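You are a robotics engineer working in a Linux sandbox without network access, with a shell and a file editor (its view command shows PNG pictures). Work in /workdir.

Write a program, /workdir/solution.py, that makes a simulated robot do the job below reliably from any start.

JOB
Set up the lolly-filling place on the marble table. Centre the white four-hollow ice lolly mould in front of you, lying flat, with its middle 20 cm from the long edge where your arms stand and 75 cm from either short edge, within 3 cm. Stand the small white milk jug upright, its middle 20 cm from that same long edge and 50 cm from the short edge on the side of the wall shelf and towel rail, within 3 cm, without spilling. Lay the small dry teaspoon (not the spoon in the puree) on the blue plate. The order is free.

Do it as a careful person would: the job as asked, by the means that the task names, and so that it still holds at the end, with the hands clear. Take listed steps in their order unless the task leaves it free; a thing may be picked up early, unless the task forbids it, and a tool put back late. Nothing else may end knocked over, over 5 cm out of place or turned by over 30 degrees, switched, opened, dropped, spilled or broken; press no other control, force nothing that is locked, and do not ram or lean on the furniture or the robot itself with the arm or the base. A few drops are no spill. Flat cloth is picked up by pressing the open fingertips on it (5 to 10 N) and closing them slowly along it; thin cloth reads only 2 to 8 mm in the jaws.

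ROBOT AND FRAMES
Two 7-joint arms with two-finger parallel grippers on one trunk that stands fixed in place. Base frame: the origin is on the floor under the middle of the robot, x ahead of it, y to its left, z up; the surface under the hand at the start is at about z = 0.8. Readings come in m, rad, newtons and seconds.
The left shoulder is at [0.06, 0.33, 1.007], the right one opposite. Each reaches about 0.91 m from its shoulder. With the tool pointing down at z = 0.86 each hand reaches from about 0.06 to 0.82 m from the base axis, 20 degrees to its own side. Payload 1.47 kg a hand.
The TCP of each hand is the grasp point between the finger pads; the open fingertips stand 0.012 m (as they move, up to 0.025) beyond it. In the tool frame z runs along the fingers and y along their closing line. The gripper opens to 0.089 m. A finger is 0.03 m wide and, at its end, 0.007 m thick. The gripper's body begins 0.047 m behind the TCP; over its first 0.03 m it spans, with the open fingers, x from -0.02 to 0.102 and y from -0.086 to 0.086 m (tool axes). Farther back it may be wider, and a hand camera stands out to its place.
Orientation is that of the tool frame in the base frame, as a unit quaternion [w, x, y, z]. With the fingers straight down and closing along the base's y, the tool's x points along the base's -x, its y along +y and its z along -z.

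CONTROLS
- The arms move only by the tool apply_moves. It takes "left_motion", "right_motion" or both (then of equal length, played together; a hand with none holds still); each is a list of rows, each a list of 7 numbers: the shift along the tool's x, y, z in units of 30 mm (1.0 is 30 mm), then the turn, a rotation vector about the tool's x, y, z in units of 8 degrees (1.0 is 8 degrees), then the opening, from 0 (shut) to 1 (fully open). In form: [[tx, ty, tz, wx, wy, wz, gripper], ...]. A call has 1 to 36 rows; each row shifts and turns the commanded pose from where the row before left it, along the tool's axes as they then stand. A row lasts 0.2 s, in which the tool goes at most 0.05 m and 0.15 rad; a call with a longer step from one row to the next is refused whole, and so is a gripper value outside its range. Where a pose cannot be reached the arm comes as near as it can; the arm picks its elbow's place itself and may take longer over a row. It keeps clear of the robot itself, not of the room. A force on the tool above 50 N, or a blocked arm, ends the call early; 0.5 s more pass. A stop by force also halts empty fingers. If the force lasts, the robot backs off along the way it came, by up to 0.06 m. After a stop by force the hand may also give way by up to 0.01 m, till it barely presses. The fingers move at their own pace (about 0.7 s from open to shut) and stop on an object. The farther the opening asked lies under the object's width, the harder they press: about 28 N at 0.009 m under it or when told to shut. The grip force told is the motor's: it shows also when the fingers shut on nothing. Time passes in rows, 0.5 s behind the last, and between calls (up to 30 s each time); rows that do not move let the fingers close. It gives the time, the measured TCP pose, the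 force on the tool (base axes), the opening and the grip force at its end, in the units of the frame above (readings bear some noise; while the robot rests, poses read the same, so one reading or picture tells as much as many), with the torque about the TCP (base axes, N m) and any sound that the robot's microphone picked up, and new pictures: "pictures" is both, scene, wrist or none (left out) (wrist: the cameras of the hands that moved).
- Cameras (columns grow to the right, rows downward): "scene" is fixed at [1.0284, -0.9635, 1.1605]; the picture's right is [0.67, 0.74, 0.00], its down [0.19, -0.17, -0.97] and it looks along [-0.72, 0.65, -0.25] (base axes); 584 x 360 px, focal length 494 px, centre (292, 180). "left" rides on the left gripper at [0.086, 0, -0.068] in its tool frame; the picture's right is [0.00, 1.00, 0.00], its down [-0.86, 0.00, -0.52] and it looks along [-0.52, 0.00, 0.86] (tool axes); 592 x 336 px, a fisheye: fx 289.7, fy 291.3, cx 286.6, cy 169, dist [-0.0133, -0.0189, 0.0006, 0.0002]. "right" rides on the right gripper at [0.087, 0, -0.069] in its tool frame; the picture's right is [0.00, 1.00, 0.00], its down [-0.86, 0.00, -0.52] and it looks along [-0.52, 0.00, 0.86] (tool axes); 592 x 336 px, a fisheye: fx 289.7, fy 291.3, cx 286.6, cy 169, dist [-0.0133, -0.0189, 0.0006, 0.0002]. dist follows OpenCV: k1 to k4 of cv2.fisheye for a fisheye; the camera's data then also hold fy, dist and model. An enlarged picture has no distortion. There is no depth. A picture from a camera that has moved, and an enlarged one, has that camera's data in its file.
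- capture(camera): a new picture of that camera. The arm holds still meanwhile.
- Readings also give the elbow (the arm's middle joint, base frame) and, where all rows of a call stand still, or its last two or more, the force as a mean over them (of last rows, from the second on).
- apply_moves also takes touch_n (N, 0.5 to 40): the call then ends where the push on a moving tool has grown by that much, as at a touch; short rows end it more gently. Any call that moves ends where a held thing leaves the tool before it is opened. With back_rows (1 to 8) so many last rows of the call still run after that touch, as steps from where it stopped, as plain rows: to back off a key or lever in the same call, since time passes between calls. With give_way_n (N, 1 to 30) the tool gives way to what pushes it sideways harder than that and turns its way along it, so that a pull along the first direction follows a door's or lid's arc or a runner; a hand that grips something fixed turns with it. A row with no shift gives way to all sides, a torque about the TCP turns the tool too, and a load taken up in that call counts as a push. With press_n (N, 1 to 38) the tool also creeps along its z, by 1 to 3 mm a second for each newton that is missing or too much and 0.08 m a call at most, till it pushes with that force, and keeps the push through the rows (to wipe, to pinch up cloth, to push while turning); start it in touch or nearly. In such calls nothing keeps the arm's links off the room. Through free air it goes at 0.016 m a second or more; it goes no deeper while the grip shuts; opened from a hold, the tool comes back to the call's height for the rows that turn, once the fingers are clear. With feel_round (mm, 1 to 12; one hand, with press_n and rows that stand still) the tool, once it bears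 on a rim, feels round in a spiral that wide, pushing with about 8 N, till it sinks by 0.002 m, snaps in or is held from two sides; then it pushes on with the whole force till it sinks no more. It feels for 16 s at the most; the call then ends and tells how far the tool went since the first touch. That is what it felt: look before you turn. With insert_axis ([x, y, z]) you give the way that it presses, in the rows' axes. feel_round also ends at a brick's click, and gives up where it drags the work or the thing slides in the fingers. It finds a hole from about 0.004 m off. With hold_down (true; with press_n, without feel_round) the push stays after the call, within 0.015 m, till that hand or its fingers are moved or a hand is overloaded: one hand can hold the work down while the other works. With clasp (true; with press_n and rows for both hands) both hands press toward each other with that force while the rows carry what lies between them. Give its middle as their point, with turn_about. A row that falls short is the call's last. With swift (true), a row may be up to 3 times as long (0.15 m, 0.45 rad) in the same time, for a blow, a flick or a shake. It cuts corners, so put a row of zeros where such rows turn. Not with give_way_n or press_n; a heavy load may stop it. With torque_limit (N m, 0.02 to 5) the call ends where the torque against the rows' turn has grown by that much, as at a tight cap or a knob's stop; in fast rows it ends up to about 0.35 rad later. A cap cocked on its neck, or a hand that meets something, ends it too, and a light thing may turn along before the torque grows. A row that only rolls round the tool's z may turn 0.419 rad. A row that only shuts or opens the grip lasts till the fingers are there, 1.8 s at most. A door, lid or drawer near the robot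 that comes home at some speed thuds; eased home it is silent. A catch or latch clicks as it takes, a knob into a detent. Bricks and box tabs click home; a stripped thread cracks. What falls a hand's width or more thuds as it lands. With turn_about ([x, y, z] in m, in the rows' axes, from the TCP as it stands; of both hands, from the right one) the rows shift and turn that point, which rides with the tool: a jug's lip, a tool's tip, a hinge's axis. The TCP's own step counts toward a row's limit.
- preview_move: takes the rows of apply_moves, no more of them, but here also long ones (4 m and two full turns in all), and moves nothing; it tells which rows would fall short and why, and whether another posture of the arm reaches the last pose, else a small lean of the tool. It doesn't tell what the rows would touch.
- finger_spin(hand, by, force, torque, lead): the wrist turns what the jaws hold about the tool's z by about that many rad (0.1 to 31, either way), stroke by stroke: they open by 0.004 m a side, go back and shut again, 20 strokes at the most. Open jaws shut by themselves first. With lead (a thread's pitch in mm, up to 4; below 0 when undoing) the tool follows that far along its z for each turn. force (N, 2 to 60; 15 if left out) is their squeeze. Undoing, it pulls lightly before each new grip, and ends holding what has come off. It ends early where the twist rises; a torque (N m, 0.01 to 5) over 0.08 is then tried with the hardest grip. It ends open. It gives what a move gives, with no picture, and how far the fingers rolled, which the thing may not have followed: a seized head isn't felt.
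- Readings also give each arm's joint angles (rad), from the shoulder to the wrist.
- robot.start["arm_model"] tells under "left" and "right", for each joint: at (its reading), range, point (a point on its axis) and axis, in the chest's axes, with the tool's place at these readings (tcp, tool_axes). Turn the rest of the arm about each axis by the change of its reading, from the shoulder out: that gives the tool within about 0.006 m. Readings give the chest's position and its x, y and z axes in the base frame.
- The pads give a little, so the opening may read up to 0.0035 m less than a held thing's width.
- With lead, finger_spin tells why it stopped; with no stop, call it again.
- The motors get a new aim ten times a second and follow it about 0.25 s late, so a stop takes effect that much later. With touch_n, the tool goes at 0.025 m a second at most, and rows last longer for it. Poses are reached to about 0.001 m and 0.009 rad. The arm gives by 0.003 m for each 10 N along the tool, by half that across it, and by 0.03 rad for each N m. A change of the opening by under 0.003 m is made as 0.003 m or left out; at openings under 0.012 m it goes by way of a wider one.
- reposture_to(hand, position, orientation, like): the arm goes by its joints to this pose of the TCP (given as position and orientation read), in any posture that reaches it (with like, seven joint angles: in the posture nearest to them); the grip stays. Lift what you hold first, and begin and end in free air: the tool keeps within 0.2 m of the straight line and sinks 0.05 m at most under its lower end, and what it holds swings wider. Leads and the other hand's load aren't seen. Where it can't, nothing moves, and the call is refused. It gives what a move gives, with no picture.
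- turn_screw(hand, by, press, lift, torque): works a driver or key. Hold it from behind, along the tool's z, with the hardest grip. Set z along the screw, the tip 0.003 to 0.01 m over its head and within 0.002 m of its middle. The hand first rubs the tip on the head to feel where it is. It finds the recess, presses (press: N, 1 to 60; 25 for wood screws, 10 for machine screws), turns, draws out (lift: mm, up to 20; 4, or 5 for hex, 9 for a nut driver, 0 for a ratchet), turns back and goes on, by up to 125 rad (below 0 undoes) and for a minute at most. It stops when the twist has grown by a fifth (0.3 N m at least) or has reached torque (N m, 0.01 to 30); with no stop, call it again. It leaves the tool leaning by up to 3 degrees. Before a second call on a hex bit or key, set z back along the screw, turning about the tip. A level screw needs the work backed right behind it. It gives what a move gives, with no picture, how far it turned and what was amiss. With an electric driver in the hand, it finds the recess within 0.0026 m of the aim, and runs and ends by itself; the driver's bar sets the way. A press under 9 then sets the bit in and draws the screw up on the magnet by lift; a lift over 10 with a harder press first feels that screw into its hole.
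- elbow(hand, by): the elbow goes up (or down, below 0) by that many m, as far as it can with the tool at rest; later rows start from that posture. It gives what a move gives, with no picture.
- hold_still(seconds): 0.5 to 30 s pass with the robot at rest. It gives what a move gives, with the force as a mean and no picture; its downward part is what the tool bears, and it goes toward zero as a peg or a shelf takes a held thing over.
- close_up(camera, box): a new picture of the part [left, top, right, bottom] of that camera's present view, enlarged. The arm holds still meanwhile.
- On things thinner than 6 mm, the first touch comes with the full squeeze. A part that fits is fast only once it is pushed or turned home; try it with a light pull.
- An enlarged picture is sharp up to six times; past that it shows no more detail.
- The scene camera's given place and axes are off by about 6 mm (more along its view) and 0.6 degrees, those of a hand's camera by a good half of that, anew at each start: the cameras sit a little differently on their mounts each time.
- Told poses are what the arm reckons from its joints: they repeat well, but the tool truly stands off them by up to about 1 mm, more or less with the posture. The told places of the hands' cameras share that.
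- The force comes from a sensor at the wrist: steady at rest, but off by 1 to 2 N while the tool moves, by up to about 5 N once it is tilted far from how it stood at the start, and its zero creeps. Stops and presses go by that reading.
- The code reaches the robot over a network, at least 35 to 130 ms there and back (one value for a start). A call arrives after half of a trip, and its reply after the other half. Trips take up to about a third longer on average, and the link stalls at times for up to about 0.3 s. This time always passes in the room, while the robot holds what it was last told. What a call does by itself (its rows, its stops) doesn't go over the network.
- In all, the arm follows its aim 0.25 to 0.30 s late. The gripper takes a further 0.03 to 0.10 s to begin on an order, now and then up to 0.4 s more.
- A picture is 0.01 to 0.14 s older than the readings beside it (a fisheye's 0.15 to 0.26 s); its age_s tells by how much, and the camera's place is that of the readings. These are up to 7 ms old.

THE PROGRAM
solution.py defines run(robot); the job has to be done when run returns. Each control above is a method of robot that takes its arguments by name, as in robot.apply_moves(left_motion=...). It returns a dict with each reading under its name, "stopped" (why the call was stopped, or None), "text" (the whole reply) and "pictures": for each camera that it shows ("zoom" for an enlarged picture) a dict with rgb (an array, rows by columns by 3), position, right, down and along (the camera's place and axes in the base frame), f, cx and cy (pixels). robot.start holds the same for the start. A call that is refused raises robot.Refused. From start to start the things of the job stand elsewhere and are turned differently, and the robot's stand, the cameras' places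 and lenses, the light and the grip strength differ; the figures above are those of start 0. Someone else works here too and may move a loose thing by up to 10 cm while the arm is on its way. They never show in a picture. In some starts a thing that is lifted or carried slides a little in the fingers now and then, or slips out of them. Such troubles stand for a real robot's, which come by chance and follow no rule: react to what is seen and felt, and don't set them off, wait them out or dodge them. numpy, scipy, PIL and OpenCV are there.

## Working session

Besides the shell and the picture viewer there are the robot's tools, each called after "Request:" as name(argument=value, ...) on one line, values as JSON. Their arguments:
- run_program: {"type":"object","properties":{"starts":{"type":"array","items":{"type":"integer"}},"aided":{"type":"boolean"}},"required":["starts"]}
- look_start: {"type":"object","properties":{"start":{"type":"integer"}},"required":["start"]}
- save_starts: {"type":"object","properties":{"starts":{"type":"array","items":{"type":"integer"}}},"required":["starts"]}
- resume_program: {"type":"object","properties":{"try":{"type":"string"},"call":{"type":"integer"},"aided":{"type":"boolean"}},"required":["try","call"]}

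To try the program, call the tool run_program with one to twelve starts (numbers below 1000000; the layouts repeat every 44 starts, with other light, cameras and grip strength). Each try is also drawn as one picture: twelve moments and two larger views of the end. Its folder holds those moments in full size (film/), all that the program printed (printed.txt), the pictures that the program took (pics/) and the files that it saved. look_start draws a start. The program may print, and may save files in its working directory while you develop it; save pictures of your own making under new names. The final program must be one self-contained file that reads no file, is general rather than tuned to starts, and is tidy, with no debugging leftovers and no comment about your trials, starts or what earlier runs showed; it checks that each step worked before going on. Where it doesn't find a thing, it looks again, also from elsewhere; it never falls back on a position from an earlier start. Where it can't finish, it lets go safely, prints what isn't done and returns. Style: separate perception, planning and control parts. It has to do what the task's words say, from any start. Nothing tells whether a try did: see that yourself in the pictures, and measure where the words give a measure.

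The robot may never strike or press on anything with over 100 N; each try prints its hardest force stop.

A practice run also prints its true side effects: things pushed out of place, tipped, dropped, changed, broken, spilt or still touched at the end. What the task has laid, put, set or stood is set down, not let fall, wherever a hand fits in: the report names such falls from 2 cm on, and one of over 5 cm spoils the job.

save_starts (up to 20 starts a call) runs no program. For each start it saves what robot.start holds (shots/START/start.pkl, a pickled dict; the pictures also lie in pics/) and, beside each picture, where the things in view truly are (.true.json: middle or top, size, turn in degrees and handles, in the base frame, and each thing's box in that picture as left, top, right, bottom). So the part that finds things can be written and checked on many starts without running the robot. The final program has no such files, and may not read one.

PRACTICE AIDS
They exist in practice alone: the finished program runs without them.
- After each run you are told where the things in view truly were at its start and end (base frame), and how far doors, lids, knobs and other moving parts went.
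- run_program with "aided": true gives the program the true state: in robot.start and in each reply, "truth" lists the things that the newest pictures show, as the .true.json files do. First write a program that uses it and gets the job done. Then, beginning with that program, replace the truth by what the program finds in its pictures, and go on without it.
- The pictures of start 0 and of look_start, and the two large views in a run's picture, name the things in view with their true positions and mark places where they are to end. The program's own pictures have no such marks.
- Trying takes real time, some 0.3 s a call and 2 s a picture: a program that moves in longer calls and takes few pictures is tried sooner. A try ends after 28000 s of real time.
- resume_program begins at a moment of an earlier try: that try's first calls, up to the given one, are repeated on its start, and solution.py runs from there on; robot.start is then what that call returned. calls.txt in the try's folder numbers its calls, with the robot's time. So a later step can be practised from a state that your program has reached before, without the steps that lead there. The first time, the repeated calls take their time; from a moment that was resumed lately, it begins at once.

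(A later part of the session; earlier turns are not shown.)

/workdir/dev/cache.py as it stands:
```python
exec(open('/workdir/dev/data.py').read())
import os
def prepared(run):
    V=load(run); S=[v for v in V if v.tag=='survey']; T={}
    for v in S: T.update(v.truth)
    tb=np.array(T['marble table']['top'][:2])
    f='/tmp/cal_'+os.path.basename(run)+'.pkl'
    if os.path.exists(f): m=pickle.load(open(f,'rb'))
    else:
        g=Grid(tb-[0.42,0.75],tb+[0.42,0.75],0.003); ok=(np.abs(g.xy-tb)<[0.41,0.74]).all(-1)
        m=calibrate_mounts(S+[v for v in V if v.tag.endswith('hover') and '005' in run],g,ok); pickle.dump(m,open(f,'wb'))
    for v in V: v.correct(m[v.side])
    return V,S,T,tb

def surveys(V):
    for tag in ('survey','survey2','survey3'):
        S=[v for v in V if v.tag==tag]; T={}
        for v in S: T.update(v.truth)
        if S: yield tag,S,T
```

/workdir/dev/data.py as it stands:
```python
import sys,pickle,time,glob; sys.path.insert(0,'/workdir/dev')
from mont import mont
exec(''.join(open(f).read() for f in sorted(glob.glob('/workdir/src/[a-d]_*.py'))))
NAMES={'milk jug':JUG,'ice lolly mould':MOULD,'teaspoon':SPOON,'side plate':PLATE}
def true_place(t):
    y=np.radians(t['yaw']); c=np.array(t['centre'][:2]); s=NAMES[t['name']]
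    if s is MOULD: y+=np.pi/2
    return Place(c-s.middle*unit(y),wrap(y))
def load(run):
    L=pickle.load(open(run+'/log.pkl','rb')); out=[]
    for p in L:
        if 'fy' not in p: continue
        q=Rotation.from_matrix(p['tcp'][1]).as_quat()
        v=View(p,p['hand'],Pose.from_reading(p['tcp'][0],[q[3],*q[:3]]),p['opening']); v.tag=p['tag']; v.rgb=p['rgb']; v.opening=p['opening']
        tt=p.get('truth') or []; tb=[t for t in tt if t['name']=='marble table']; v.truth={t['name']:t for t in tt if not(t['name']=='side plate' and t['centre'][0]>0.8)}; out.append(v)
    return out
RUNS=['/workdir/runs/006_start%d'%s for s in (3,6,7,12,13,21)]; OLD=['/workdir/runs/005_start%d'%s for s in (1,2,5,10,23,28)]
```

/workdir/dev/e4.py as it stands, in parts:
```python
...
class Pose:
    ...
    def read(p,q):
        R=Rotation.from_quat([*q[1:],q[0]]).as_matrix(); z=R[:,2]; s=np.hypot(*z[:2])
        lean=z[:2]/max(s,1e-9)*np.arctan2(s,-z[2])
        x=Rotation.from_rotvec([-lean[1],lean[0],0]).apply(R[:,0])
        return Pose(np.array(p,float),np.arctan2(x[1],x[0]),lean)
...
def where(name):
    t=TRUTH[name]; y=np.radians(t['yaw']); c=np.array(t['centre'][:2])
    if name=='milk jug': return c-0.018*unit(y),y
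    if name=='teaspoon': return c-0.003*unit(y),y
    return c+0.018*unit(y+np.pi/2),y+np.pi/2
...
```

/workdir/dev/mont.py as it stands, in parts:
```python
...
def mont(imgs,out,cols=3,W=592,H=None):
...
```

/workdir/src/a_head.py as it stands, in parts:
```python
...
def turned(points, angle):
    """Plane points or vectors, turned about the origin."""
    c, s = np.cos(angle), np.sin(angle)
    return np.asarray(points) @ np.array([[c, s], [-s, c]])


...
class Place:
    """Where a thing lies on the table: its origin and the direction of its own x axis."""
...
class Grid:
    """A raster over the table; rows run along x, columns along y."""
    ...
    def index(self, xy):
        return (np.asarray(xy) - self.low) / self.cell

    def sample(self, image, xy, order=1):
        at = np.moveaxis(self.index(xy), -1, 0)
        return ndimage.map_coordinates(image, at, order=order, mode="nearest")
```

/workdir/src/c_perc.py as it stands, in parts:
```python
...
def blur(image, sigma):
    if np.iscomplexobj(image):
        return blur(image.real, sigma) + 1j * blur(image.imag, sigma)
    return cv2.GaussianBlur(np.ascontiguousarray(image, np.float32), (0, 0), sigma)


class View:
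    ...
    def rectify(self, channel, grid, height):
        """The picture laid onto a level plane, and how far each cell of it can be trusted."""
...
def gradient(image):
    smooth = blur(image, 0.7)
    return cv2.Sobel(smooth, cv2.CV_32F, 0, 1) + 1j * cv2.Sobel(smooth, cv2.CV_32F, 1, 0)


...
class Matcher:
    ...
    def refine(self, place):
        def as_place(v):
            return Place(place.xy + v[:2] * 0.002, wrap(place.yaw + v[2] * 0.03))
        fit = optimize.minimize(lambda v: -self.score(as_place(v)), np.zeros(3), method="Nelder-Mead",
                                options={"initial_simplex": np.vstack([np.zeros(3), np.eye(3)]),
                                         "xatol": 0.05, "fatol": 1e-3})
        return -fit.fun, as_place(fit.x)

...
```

```bash
cd /workdir; cat dev/e2.py; cat dev/e4.py | tail -n 170
```

```text
import pickle
import numpy as np, cv2
from dataclasses import dataclass, field, replace
from scipy.spatial.transform import Rotation
SHOULDER={'left':np.array([0.06,0.33,1.007]),'right':np.array([0.06,-0.33,1.007])}
def wrap(a): return (a+np.pi)%(2*np.pi)-np.pi
def unit(a): return np.array([np.cos(a),np.sin(a)])
def rz(a): return Rotation.from_rotvec([0,0,a]).as_matrix()
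@dataclass
class Pose:
    p: np.ndarray
    heading: float
    lean: np.ndarray = field(default_factory=lambda: np.zeros(2))
    @property
    def R(self):
        return Rotation.from_rotvec([self.lean[1],-self.lean[0],0]).as_matrix()@rz(self.heading)@np.diag([1.,-1,-1])
    @staticmethod
    def read(p,q):
        R=Rotation.from_quat([*q[1:],q[0]]).as_matrix(); z=R[:,2]; s=np.hypot(*z[:2])
        lean=z[:2]/max(s,1e-9)*np.arctan2(s,-z[2])
        x=Rotation.from_rotvec([-lean[1],lean[0],0]).apply(R[:,0])
        return Pose(np.array(p,float),np.arctan2(x[1],x[0]),lean)
    def up(self,d): return replace(self,p=self.p+[0,0,d])
def tip(w): return 0.012-0.042+np.sqrt(0.055**2-(w/2-0.009)**2)
def stretch(side,pose):
    d=pose.R[:,2]; v=SHOULDER[side]-(pose.p-0.247*d); h=v@d
    return np.hypot(np.linalg.norm(v-h*d)-0.076,h)
LOG=[]
class Arm:
    def __init__(s,robot,side):
        s.robot=robot; s.side=side; s.last=robot.start; s.g=1.0
    @property
    def pose(s): return Pose.read(s.last[s.side+'_position'],s.last[s.side+'_orientation'])
    def az(s,p): return np.arctan2(*(p-SHOULDER[s.side])[1::-1])
    def move(s,goal,speed=0.2,carry=False,**k):
        a=s.pose
        q7=s.last[s.side+'_joint angles'][6]*(1 if s.side=='left' else -1)
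        h0=s.az(a.p)+q7; h0+=wrap(a.heading-h0)
        h1=s.az(goal.p)+wrap(goal.heading-s.az(goal.p))
        dist=np.linalg.norm(goal.p-a.p); ang=abs(h1-h0)+np.linalg.norm(goal.lean-a.lean)
        n=int(np.ceil(max(dist/(speed*0.2),ang/min(0.13,speed),1)))
        if k: t=np.linspace(0,1,n+1)
        else:
            n+=3; w=np.minimum(1,np.minimum(np.arange(n)+1,n-np.arange(n))/4); t=np.r_[0,np.cumsum(w)]/w.sum()
        P=[Pose(a.p+(goal.p-a.p)*u,h0+(h1-h0)*u,(rz((h1-h0)*u)[:2,:2]@(a.lean*(1-u)+u*rz(h0-h1)[:2,:2]@goal.lean)) if carry else a.lean+(goal.lean-a.lean)*u) for u in t]
        rows=[[*map(float,A.R.T@(B.p-A.p)/0.03),*map(float,Rotation.from_matrix(A.R.T@B.R).as_rotvec()/np.radians(8)),s.g] for A,B in zip(P,P[1:])]
        for i in range(0,len(rows),36):
            s.last=s.robot.apply_moves(**{s.side+'_motion':rows[i:i+36]},**k)
            if s.last['stopped']: break
        b=s.pose; L=s.last; h=s.side
        print(h,'to',np.round(goal.p,3),'err',np.round(b.p-goal.p,4),round(Rotation.from_matrix(b.R.T@goal.R).magnitude(),3),'st',round(stretch(h,goal),3),L['stopped'],L[h+'_ft_force'],L[h+'_opening'],L[h+'_grasp_force'],L[h+'_joint angles'],L['clock'])
        return L['stopped']
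    def grip(s,w,n=3):
        s.g=float(w/0.089); s.last=L=s.robot.apply_moves(**{s.side+'_motion':[[0,0,0,0,0,0,s.g]]*n}); h=s.side
        print('grip',w,L[h+'_opening'],L[h+'_grasp_force'],L[h+'_ft_force'],L[h+'_moment'],L['stopped'])
    def pic(s,tag,box=None):
        r=s.robot.capture(camera=s.side) if box is None else s.robot.close_up(camera=s.side,box=box)
        p=dict(list(r['pictures'].values())[0]); p.update(tag=tag,truth=r.get('truth'),hand=s.side,tcp=(s.pose.p,s.pose.R),opening=s.last[s.side+'_opening'])
        LOG.append(p); pickle.dump(LOG,open('log.pkl','wb'))
        for t in r.get('truth') or []:
            if 'centre' in t and 'stick' not in t['name']:
                o=TRUTH.get(t['name'])
                if o and np.linalg.norm(np.array(o['centre'])-t['centre'])>0.003: print('   MOVED',tag,t['name'],o['centre'],'->',t['centre'],t.get('yaw'),t.get('tilt'))
            TRUTH[t['name']]=t
    def camera(s,c,heading=0.,lean=np.radians(31)):
        P=Pose(np.zeros(3),heading,unit(heading)*lean); P.p=np.array(c)-P.R@[0.086,0,-0.068]
        s.move(P)
    def park(s):
        s.move(replace(s.pose,p=np.r_[s.pose.p[:2],max(1.0,s.pose.p[2])]))
        g=1 if s.side=='left' else -1
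        s.move(Pose(np.array([0.33,0.58*g,1.1]),0.7*g))
TRUTH={}
def grasp_options(arms,xy,z,axis,roll):
    out=[]
    for a in arms:
        for h in (axis,axis+np.pi):
            rel=wrap(h-a.az(np.r_[xy,z]))
            if abs(rel)>2.6: continue
            for deg in range(0,46,3):
                d=unit(a.az(np.r_[xy,z])) if roll else unit(h)*np.sign(np.cos(rel))
                P=Pose(np.r_[xy,z],h,d*np.radians(deg)); P.p=P.p-0.025*P.R[:,2]
                if max(stretch(a.side,P),stretch(a.side,P.up(0.12)))<0.63:
                    out.append((deg+3*abs(rel)+10*stretch(a.side,P),a,P)); break
    return sorted(out,key=lambda o:o[0])
def where(name):
    t=TRUTH[name]; y=np.radians(t['yaw']); c=np.array(t['centre'][:2])
    if name=='milk jug': return c-0.018*unit(y),y
    if name=='teaspoon': return c-0.003*unit(y),y
    return c+0.018*unit(y+np.pi/2),y+np.pi/2
def approach(arms,name,z,roll,w):
    for k in range(3):
        xy,ax=where(name); _,a,P=grasp_options(arms,xy,z,ax,roll)[0]
        for o in ARMS:
            if o is not a and abs(o.pose.p[1])<0.55: o.park()
        a.move(P.up(0.13)); a.pic(name+' hover'); a.pic(name+' hoverz',[140,20,432,312])
        if np.linalg.norm(where(name)[0]-xy)<0.003: break
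    a.grip(w,1); return a,P
def run(robot):
    global ARMS
    L,R=ARMS=Arm(robot,'left'),Arm(robot,'right')
    for t in robot.start['truth']: TRUTH[t['name']]=t
    L.park()
    for a,g in ((R,-1),(L,1)):
        for c in ([0.62,0.1*g,1.3],[0.72,0.4*g,1.3],[0.42,0.55*g,1.3],[0.38,0.15*g,1.3]):
            a.camera(c); a.pic('survey'); a.pic('surveyz',[120,0,452,332])
        a.park()
    tb=np.array(TRUTH['marble table']['top'][:2])
    # jug
    a,P=approach([R],'milk jug',0.862,False,0.089)
    a.move(P.up(0.05)); a.pic('jug near'); a.move(P,0.025,touch_n=4); a.pic('jug at'); a.grip(0.05,5)
    a.move(P.up(0.014),0.03); a.grip(0.05); a.pic('jug held')
    G=replace(P,p=np.r_[tb+[-0.22,-0.25+0.009],P.p[2]])
    a.move(G.up(0.014),0.08,carry=True); a.pic('jug held'); a.move(G.up(-0.004),0.006,touch_n=4); a.grip(0.089,5); a.move(G.up(0.13),0.1); a.pic('jug done')
    # mould
    a,P=approach(ARMS,'ice lolly mould',0.811,False,0.04)
    a.move(P.up(0.035)); a.pic('mould near'); a.move(P.up(-0.008),0.01,touch_n=4); a.move(a.pose.up(0.003),0.02); P=a.pose; a.pic('mould at'); a.grip(0.0,5)
    a.move(P.up(0.014),0.03); a.grip(0.); a.pic('mould held')
    d=wrap(-np.pi/2-np.radians(TRUTH['ice lolly mould']['yaw']))
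    G=Pose(np.r_[tb+[-0.22+0.009,0],P.p[2]],P.heading+d,rz(d)[:2,:2]@P.lean); G.p[:2]-=0.025*G.R[:2,2]
    a.move(G.up(0.014),0.1,carry=True); a.pic('mould held'); a.move(G.up(-0.004),0.006,touch_n=4); a.grip(0.04,5); a.move(G.up(0.13),0.1); a.pic('mould done')
    # spoon
    for k in range(2):
        a,P=approach(ARMS if k==0 else [L],'teaspoon',0.801,True,0.026)
        a.move(P.up(0.02)); a.pic('spoon near'); a.move(P.up(-0.005),0.006,touch_n=3); a.move(a.pose.up(0.002),0.02); P=a.pose; a.grip(0.0,5)
        a.move(P.up(0.05),0.05); a.grip(0.); a.pic('spoon held')
        if a is R: xy=tb+[-0.05,-0.07]; xy[1]=max(xy[1],0); z=0
        else: xy=np.array(TRUTH['side plate']['centre'][:2]); z=0.006
        G=replace(P,p=np.r_[xy,P.p[2]+z]); G.p[:2]-=0.025*G.R[:2,2]
        a.move(G.up(0.05),0.15,carry=True); a.pic('spoon held'); a.move(G.up(0.012)); a.move(G.up(-0.004),0.006,touch_n=3); a.grip(0.026,5); a.move(a.pose.up(0.13),0.1); a.pic('spoon done'); a.pic('spoon donez',[140,20,432,312])
        if a is L: break
    a.park()
    print(robot.preview_move(right_motion=[[10,0,0,0,0,0,1],[30,0,0,0,0,0,1]]))
    for a,g in ((R,-1),(L,1)):
        for c in ([0.5,0.15*g,1.25],):
            a.camera(c); a.pic('final'); a.pic('finalz',[120,0,452,332])
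        a.park()
import pickle
import numpy as np, cv2
from dataclasses import dataclass, field, replace
from scipy.spatial.transform import Rotation
SHOULDER={'left':np.array([0.06,0.33,1.007]),'right':np.array([0.06,-0.33,1.007])}
def wrap(a): return (a+np.pi)%(2*np.pi)-np.pi
def unit(a): return np.array([np.cos(a),np.sin(a)])
def rz(a): return Rotation.from_rotvec([0,0,a]).as_matrix()
@dataclass
class Pose:
    p: np.ndarray
    heading: float
    lean: np.ndarray = field(default_factory=lambda: np.zeros(2))
    @property
    def R(self):
        return Rotation.from_rotvec([self.lean[1],-self.lean[0],0]).as_matrix()@rz(self.heading)@np.diag([1.,-1,-1])
    @staticmethod
    def read(p,q):
        R=Rotation.from_quat([*q[1:],q[0]]).as_matrix(); z=R[:,2]; s=np.hypot(*z[:2])
        lean=z[:2]/max(s,1e-9)*np.arctan2(s,-z[2])
        x=Rotation.from_rotvec([-lean[1],lean[0],0]).apply(R[:,0])
        return Pose(np.array(p,float),np.arctan2(x[1],x[0]),lean)
    def up(self,d): return replace(self,p=self.p+[0,0,d])
def tip(w): return 0.012-0.042+np.sqrt(0.055**2-(w/2-0.009)**2)
def stretch(side,pose):
    d=pose.R[:,2]; v=SHOULDER[side]-(pose.p-0.247*d); h=v@d
    return np.hypot(np.linalg.norm(v-h*d)-0.076,h)
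LOG=[]
class Arm:
    def __init__(s,robot,side):
        s.robot=robot; s.side=side; s.last=robot.start; s.g=1.0
    @property
    def pose(s): return Pose.read(s.last[s.side+'_position'],s.last[s.side+'_orientation'])
    def az(s,p): return np.arctan2(*(p-SHOULDER[s.side])[1::-1])
    def move(s,goal,speed=0.2,carry=False,**k):
        a=s.pose
        q7=s.last[s.side+'_joint angles'][6]*(1 if s.side=='left' else -1)
        h0=s.az(a.p)+q7; h0+=wrap(a.heading-h0)
        h1=s.az(goal.p)+wrap(goal.heading-s.az(goal.p))
        dist=np.linalg.norm(goal.p-a.p); ang=abs(h1-h0)+np.linalg.norm(goal.lean-a.lean)
        n=int(np.ceil(max(dist/(speed*0.2),ang/min(0.13,speed),1)))
        if k: t=np.linspace(0,1,n+1)
        else:
            n+=3; w=np.minimum(1,np.minimum(np.arange(n)+1,n-np.arange(n))/4); t=np.r_[0,np.cumsum(w)]/w.sum()
        P=[Pose(a.p+(goal.p-a.p)*u,h0+(h1-h0)*u,(rz((h1-h0)*u)[:2,:2]@(a.lean*(1-u)+u*rz(h0-h1)[:2,:2]@goal.lean)) if carry else a.lean+(goal.lean-a.lean)*u) for u in t]
        rows=[[*map(float,A.R.T@(B.p-A.p)/0.03),*map(float,Rotation.from_matrix(A.R.T@B.R).as_rotvec()/np.radians(8)),s.g] for A,B in zip(P,P[1:])]
        for i in range(0,len(rows),36):
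            s.last=s.robot.apply_moves(**{s.side+'_motion':rows[i:i+36]},**k)
            if s.last['stopped']: break
        b=s.pose; L=s.last; h=s.side
        say(h,'to',np.round(goal.p,3),'lean',int(np.degrees(np.linalg.norm(goal.lean))),'err',np.round(b.p-goal.p,4),round(Rotation.from_matrix(b.R.T@goal.R).magnitude(),3),'st',round(stretch(h,goal),3),(L['stopped'] or '')[:70],L[h+'_ft_force'],L[h+'_opening'],'elb',L[h+'_elbow'][2],L[h+'_joint angles'],L['clock'],L.get('sound',''))
        note(L,'move')
        return L['stopped']
    def grip(s,w,n=3):
        s.g=float(w/0.089); s.last=L=s.robot.apply_moves(**{s.side+'_motion':[[0,0,0,0,0,0,s.g]]*n}); h=s.side
        say('grip',w,L[h+'_opening'],L[h+'_grasp_force'],L[h+'_ft_force'],L[h+'_moment'],L['stopped'])
    def pic(s,tag,box=None):
        r=s.robot.capture(camera=s.side) if box is None else s.robot.close_up(camera=s.side,box=box)
        p=dict(list(r['pictures'].values())[0]); p.update(tag=tag,truth=r.get('truth'),hand=s.side,tcp=(s.pose.p,s.pose.R),opening=s.last[s.side+'_opening'])
        LOG.append(p); pickle.dump(LOG,open('log.pkl','wb'))
        note(r,tag)
    def camera(s,c,heading=0.,lean=np.radians(31)):
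        P=Pose(np.zeros(3),heading,unit(heading)*lean); P.p=np.array(c)-P.R@[0.086,0,-0.068]
        s.move(P)
    def park(s):
        s.move(replace(s.pose,p=np.r_[s.pose.p[:2],max(1.0,s.pose.p[2])]))
        g=1 if s.side=='left' else -1
        s.move(Pose(np.array([0.33,0.58*g,1.1]),0.7*g))
TRUTH={}
def grasp_options(arms,xy,z,axis,roll):
    out=[]
    for a in arms:
        for h in (axis,axis+np.pi):
            rel=wrap(h-a.az(np.r_[xy,z]))
            if abs(rel)>2.6: continue
            for deg in range(0,46,3):
                d=unit(a.az(np.r_[xy,z])) if roll else unit(h)*np.sign(np.cos(rel))
                P=Pose(np.r_[xy,z],h,d*np.radians(deg)); P.p=P.p-0.025*P.R[:,2]
                if max(stretch(a.side,P),stretch(a.side,P.up(0.12)))<0.63:
                    out.append((deg+3*abs(rel)+10*stretch(a.side,P),a,P)); break
    return sorted(out,key=lambda o:o[0])
def where(name):
    t=TRUTH[name]; y=np.radians(t['yaw']); c=np.array(t['centre'][:2])
    if name=='milk jug': return c-0.018*unit(y),y
    if name=='teaspoon': return c-0.003*unit(y),y
    return c+0.018*unit(y+np.pi/2),y+np.pi/2
def approach(arms,name,z,roll,w):
    for k in range(3):
        xy,ax=where(name); _,a,P=grasp_options(arms,xy,z,ax,roll)[0]
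        for o in ARMS:
            if o is not a and abs(o.pose.p[1])<0.55: o.park()
        a.move(P.up(0.13)); a.pic(name+' hover'); 
        if np.linalg.norm(where(name)[0]-xy)<0.003: break
    a.grip(w,1); return a,P

OUT=open('trace.txt','w')
def say(*a): print(*a,file=OUT,flush=True)
def note(r,tag):
    for t in r.get('truth') or []:
        if 'centre' in t and 'stick' not in t['name'] and t['name']!='banana':
            o=TRUTH.get(t['name'])
            if o and np.linalg.norm(np.array(o['centre'])-t['centre'])>0.003: say('   MOVED',tag,t['name'],o['centre'],'->',t['centre'],t.get('yaw'),t.get('tilt'))
        TRUTH[t['name']]=t
def lost(a): return a.last[a.side+'_opening']<0.002 or 'left the tool' in (a.last['stopped'] or '')
def retreat(a,w):
    a.grip(w,5); a.move(a.pose.up(0.13),0.1); a.pic('after')

def survey(tag):
    L,R=ARMS
    for a,g in ((R,-1),(L,1)):
        a.grip(0.089,1)
        for c,h,l in (([0.34,0.2*g,1.22],-90*g,25),([0.42,0.12*g,1.3],0,20),([0.62,0.1*g,1.3],0,31),([0.72,0.42*g,1.27],0,34),([0.58,0.3*g,1.17],90*g,12),([0.42,0.55*g,1.3],0,20)):
            a.camera(c,np.radians(h),np.radians(l)); a.pic(tag)
        a.park()
def run(robot):
    global ARMS
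    L,R=ARMS=Arm(robot,'left'),Arm(robot,'right')
    rng=np.random.default_rng(int(abs(robot.start['left_position'][0])*1e4))
    note(robot.start,'start')
    L.park(); R.park()
    survey('survey')
    tb=np.array(TRUTH['marble table']['top'][:2])
    def put(a,P,xy,z,h,w,name):
        d=rng.uniform(-1.2,1.2); G=Pose(np.r_[xy,P.p[2]+z],P.heading+d,rz(d)[:2,:2]@P.lean)
        if abs(wrap(G.heading-a.az(G.p)))>2.6 or stretch(a.side,G)>0.63: G=replace(P,p=G.p)
        ok=not lost(a) and not a.move(P.up(h),0.04) and not a.move(G.up(h),0.08,carry=True)
        if ok: a.pic(name+' held'); a.move(G.up(0.012)); a.move(G.up(-0.004),0.006,touch_n=4)
        retreat(a,w); return ok
    a,P=approach([R],'milk jug',0.862,False,0.089)
    a.move(P.up(0.06)); a.pic('milk jug near'); a.move(P,0.025,touch_n=4); a.pic('milk jug at'); a.grip(0.05,5)
    put(a,P,tb+[-0.28,-0.42]+rng.uniform(-0.06,0.06,2),0,0.014,0.089,'milk jug')
    a,P=approach(ARMS,'ice lolly mould',0.812,False,0.04)
    a.move(P.up(0.035)); a.pic('ice lolly mould near'); a.move(P,0.025,touch_n=4); a.pic('ice lolly mould at'); a.grip(0.0,5)
    put(a,P,tb+[-0.23,-0.1]+rng.uniform(-0.04,0.04,2),0,0.014,0.04,'ice lolly mould')
    a,P=approach([R],'teaspoon',0.801,True,0.026)
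    a.move(P.up(0.03)); a.pic('teaspoon near'); a.move(P.up(-0.005),0.006,touch_n=3); a.move(a.pose.up(0.001),0.02); P=a.pose; a.pic('teaspoon at'); a.grip(0.0,5)
    xy=tb+[0.0,-0.07]+rng.uniform(-0.03,0.03,2); xy[1]=max(xy[1],-0.02)
    put(a,P,xy,0,0.02,0.026,'teaspoon'); a.park()
    survey('survey2')
    a,P=approach([L],'teaspoon',0.801,True,0.026)
    a.move(P.up(0.03)); a.pic('teaspoon near'); a.move(P.up(-0.005),0.006,touch_n=3); a.move(a.pose.up(0.001),0.02); P=a.pose; a.grip(0.0,5)
    put(a,P,np.array(TRUTH['side plate']['centre'][:2])+rng.uniform(-0.03,0.03,2),0.006,0.04,0.026,'teaspoon'); a.park()
    survey('survey3')
```

View /workdir/start0/pics/000_scene.png

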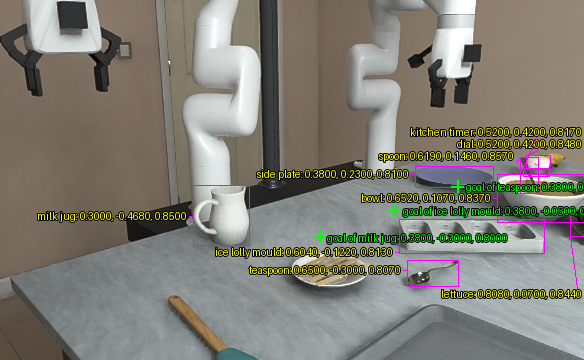

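```bash
cd /workdir; cat > dev/t5.py <<'E'
exec(open('/workdir/dev/cache.py').read())
ims=[]
for run in RUNS[:4]:
    V=load(run); S=[v for v in V if v.tag=='survey']
    g=Grid((0.0,-1.1),(1.4,1.2),0.004); tot=0;W=0
    for v in S:
        for k in range(3): v.channels[k]=v.rgb[...,k].astype(np.float32)
        im=np.dstack([v.rectify(k,g,0)[0] for k in range(3)]); w=v.rectify(0,g,0)[1]**2
        tot=tot+im*w[...,None]; W=W+w
    ims.append((tot/(W[...,None]+1e-6)).astype(np.uint8)[::-1,::-1])
mont(ims,'v.png',2,800)
E
python3 dev/t5.py; python3 - <<'E'
import json,glob
for f in sorted(glob.glob('/workdir/shots/*/pics/*scene*.true.json'))[:1]:
    d=json.load(open(f))
    for t in (d if isinstance(d,list) else d.get('things',d)): print(t)
E
```

```text
{'name': 'milk jug', 'centre': [0.3, -0.468, 0.85], 'size': [0.115, 0.075, 0.1], 'yaw': -90.0, 'tilt': 0, 'foot_top_z': [0.8, 0.9], 'handles': [[0.3, -0.521, 0.864]], 'box': [193, 185, 249, 245]}
{'name': 'marble table', 'top': [0.6, -0.05, 0.8], 'size': [1.46, 0.81], 'yaw': -90.0}
{'name': 'teaspoon', 'centre': [0.65, -0.3, 0.807], 'size': [0.14, 0.029, 0.014], 'yaw': -90.0, 'tilt': 0, 'foot_top_z': [0.8, 0.814], 'handles': [[0.65, -0.281, 0.807]], 'box': [407, 260, 458, 286]}
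{'name': 'dessert plate', 'top': [0.38, 0.23, 0.806], 'size': [0.117, 0.117], 'yaw': -90.0}
{'name': 'ice lolly mould', 'centre': [0.604, -0.122, 0.813], 'size': [0.241, 0.134, 0.026], 'yaw': -137.0, 'tilt': 0, 'foot_top_z': [0.8, 0.826], 'box': [399, 219, 544, 253]}
{'name': 'spoon', 'centre': [0.619, 0.146, 0.857], 'size': [0.189, 0.039, 0.018], 'yaw': -50.0, 'tilt': 32, 'foot_top_z': [0.8, 0.915], 'handles': [[0.604, 0.163, 0.871]], 'box': [520, 157, 538, 193]}
{'name': 'bowl', 'centre': [0.652, 0.107, 0.837], 'size': [0.176, 0.176, 0.073], 'yaw': -90.0, 'tilt': 0, 'foot_top_z': [0.8, 0.873], 'box': [497, 174, 584, 222]}
{'name': 'side plate', 'centre': [0.38, 0.23, 0.81], 'size': [0.2, 0.197, 0.02], 'yaw': -90.0, 'tilt': 0, 'foot_top_z': [0.8, 0.82], 'box': [415, 166, 493, 187]}
{'name': 'lettuce', 'centre': [0.808, 0.07, 0.844], 'size': [0.177, 0.166, 0.088], 'yaw': -90.0, 'tilt': 0, 'foot_top_z': [0.8, 0.888], 'box': [570, 209, 584, 236]}
{'name': 'dial', 'centre': [0.52, 0.42, 0.848], 'moves': 'turns', 'axis': [0.0, 0.0, -1.0], 'pivot': [0.52, 0.42, 0.839], 'now': 0.0, 'shut_open': [0.0, 355.0], 'box': [526, 155, 550, 169]}
{'name': 'kitchen timer', 'centre': [0.52, 0.42, 0.817], 'size': [0.062, 0.062, 0.034], 'yaw': -102.0, 'tilt': 0, 'foot_top_z': [0.8, 0.834], 'box': [523, 168, 549, 176]}
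```

View /workdir/v.png

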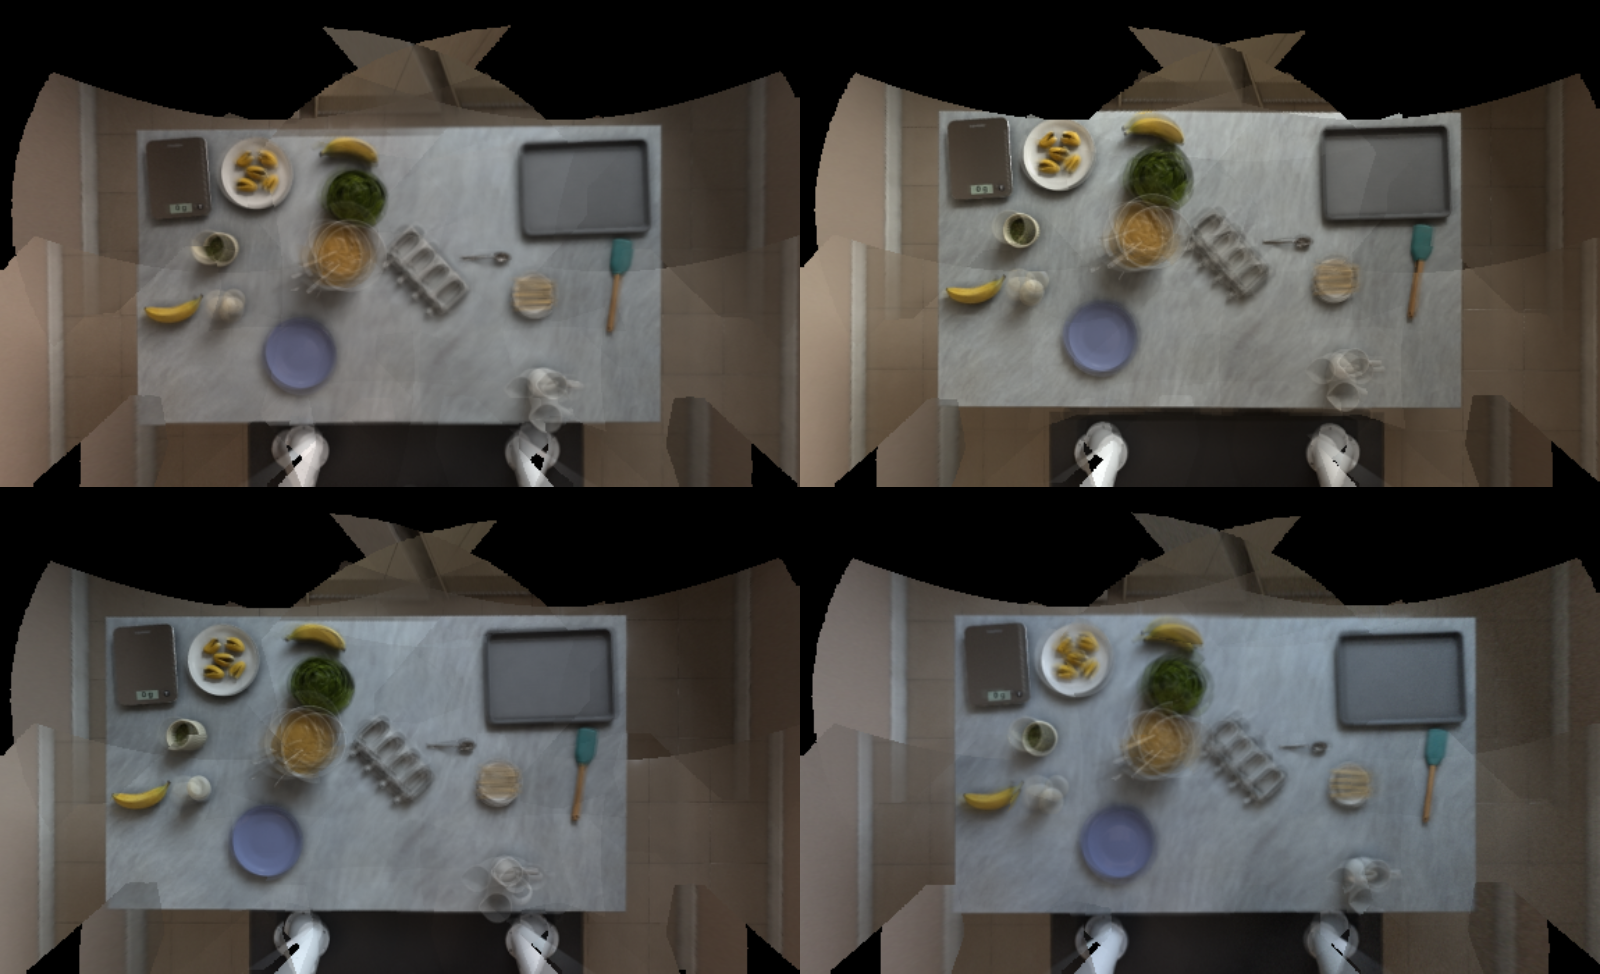

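```bash
cd /workdir; cat > src/d_map.py <<'E'

def find_table(views):
    """The middle of the near long edge and the table's yaw, and how clearly its edges showed."""
    grid = Grid((-0.1, -1.2), (1.1, 1.2), 0.004)
    total, trust = np.zeros(grid.shape, np.complex64), np.zeros(grid.shape, np.float32)
    for view in views:
        (grey, weight), (warm, _) = (view.rectify(channel, grid, 0.0) for channel in ("grey", "warm"))
        slope = gradient(grey - 2 * warm)
        total += weight * slope / np.sqrt(np.abs(slope) ** 2 + 1)
        trust += weight
    inward = total / np.maximum(trust, 0.1)
    along, across = np.linspace(-0.49, 0.49, 75) * TABLE_LENGTH, np.linspace(0.03, 0.6, 30)
    edges = [(np.c_[0 * along, along], 1)] + [
        (np.c_[across, 0 * across + side * TABLE_LENGTH / 2], -1j * side) for side in (-1, 1)]

    def clarity(image, xy, yaw):
        return [(grid.sample(image, xy[..., None, :] + turned(points, yaw))
                 * np.conj(normal * np.exp(1j * yaw))).real.mean(-1) for points, normal in edges]

    soft = blur(inward, 1.5)
    middles = Grid((0.05, -0.35), (0.5, 0.35), 0.01).xy.reshape(-1, 2)
    yaws = np.radians(np.arange(-15, 16))
    scores = np.array([sum(clarity(soft, middles, yaw)) for yaw in yaws])
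    k, cell = np.unravel_index(scores.argmax(), scores.shape)
    first = np.r_[middles[cell], yaws[k]]
    fit = optimize.minimize(lambda v: -sum(clarity(inward, v[:2], v[2])), first, method="Nelder-Mead",
                            options={"initial_simplex": np.vstack([first, first + 0.004 * np.eye(3)])}).x
    return Place(fit[:2], fit[2]), float(min(clarity(inward, fit[:2], fit[2])))


def measure_heights(views, grid):
    """How high things stand over each cell. Each view's edges are put at the lowest level at
    which the other views agree with them; edges that several views put at one spot count."""
    levels = np.arange(0.0, 0.16, 0.005)
    best = np.zeros((len(views), *grid.shape), np.float32)
    best_level = np.zeros((len(views), *grid.shape), int)

    def along_rays(view, height):
        foot = view.position[:2]
        return foot + (grid.xy - foot) * (1 - height / (view.position[2] - TABLE_Z)).astype(np.float32)

    for k, height in enumerate(levels):
        slopes, weights = [], []
        for view in views:
            image, weight = view.rectify("grey", grid, height)
            slope = gradient(image)
            grain = 4 * np.median(np.abs(slope[weight > 0.05])) if weight.max() > 0.1 else 1.0
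            slopes.append(weight * slope / np.sqrt(np.abs(slope) ** 2 + grain ** 2))
            weights.append(weight)
        total, trust = sum(slopes), sum(weights)
        for n, view in enumerate(views):
            others = (total - slopes[n]) / (trust - weights[n] + 0.3)
            agreement = blur((slopes[n] * np.conj(others)).real / np.maximum(weights[n], 0.3), 1.5)
            at = grid.index(along_rays(view, height))[..., ::-1].astype(np.float32)
            agreement = cv2.remap(agreement, at, None, cv2.INTER_LINEAR) * (1 - 1.5 * height)
            best_level[n][agreement > best[n]] = k
            best[n] = np.maximum(best[n], agreement)

    votes = np.zeros((len(levels), *grid.shape), np.float32)
    for n, view in enumerate(views):
        sure = best[n] > 0.2
        spots = along_rays(view, levels[best_level[n]][..., None])[sure]
        cells = np.clip(np.rint(grid.index(spots)).astype(int), 0, np.array(grid.shape) - 1)
        own = np.zeros(votes.shape, bool)
        own[best_level[n][sure], cells[:, 0], cells[:, 1]] = True
        votes += ndimage.binary_dilation(own)
    return np.where(ndimage.uniform_filter(votes, (1, 3, 3)) > 1.6, levels[:, None, None], 0.0).max(0)
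E
cat > dev/t6.py <<'E'
exec(open('/workdir/dev/cache.py').read())
ims=[]
for run in RUNS:
    V=load(run); S=[v for v in V if v.tag=='survey']
    t=time.time(); a=find_table(S)
    V,S,T,tb=prepared(run); b=find_table(S)
    print(np.round((a[0].xy-tb+[0.42,0])*1000),round(np.degrees(a[0].yaw),2),round(a[1],2),np.round((b[0].xy-tb+[0.42,0])*1000),round(np.degrees(b[0].yaw),2),round(b[1],2),time.time()-t)
    g=Grid(tb-[0.46,0.75],tb+[0.42,0.75],0.004)
    t=time.time(); H=measure_heights(S,g); print(time.time()-t)
    c=cv2.applyColorMap((H/0.155*255).astype(np.uint8),cv2.COLORMAP_JET)[...,::-1]
    ims+=[(c*(H>0)[...,None].astype(np.uint8))[::-1,::-1]]
mont(ims,'v.png',2,800)
E
python3 dev/t6.py
```

```text
[-0. -0.] 0.0 0.68 [-4.  0.] -0.0 0.75 2.782303810119629
3.8124096393585205
[-3.  0.] -0.23 0.75 [-2.  0.] -0.0 0.75 2.5130839347839355
3.587421417236328
[-0. -4.] -0.0 0.8 [-4. -4.] 0.0 0.83 2.518031358718872
3.6282691955566406
[-7.  4.] 0.21 0.48 [-4. -2.] -0.01 0.54 2.4829280376434326
3.626708745956421
[2. 2.] 0.34 0.54 [-4.  0.] -0.0 0.68 2.508700370788574
3.713477373123169
[-4.  2.] -0.0 0.78 [-4. -2.] -0.0 0.79 2.606220006942749
3.6525254249572754
```

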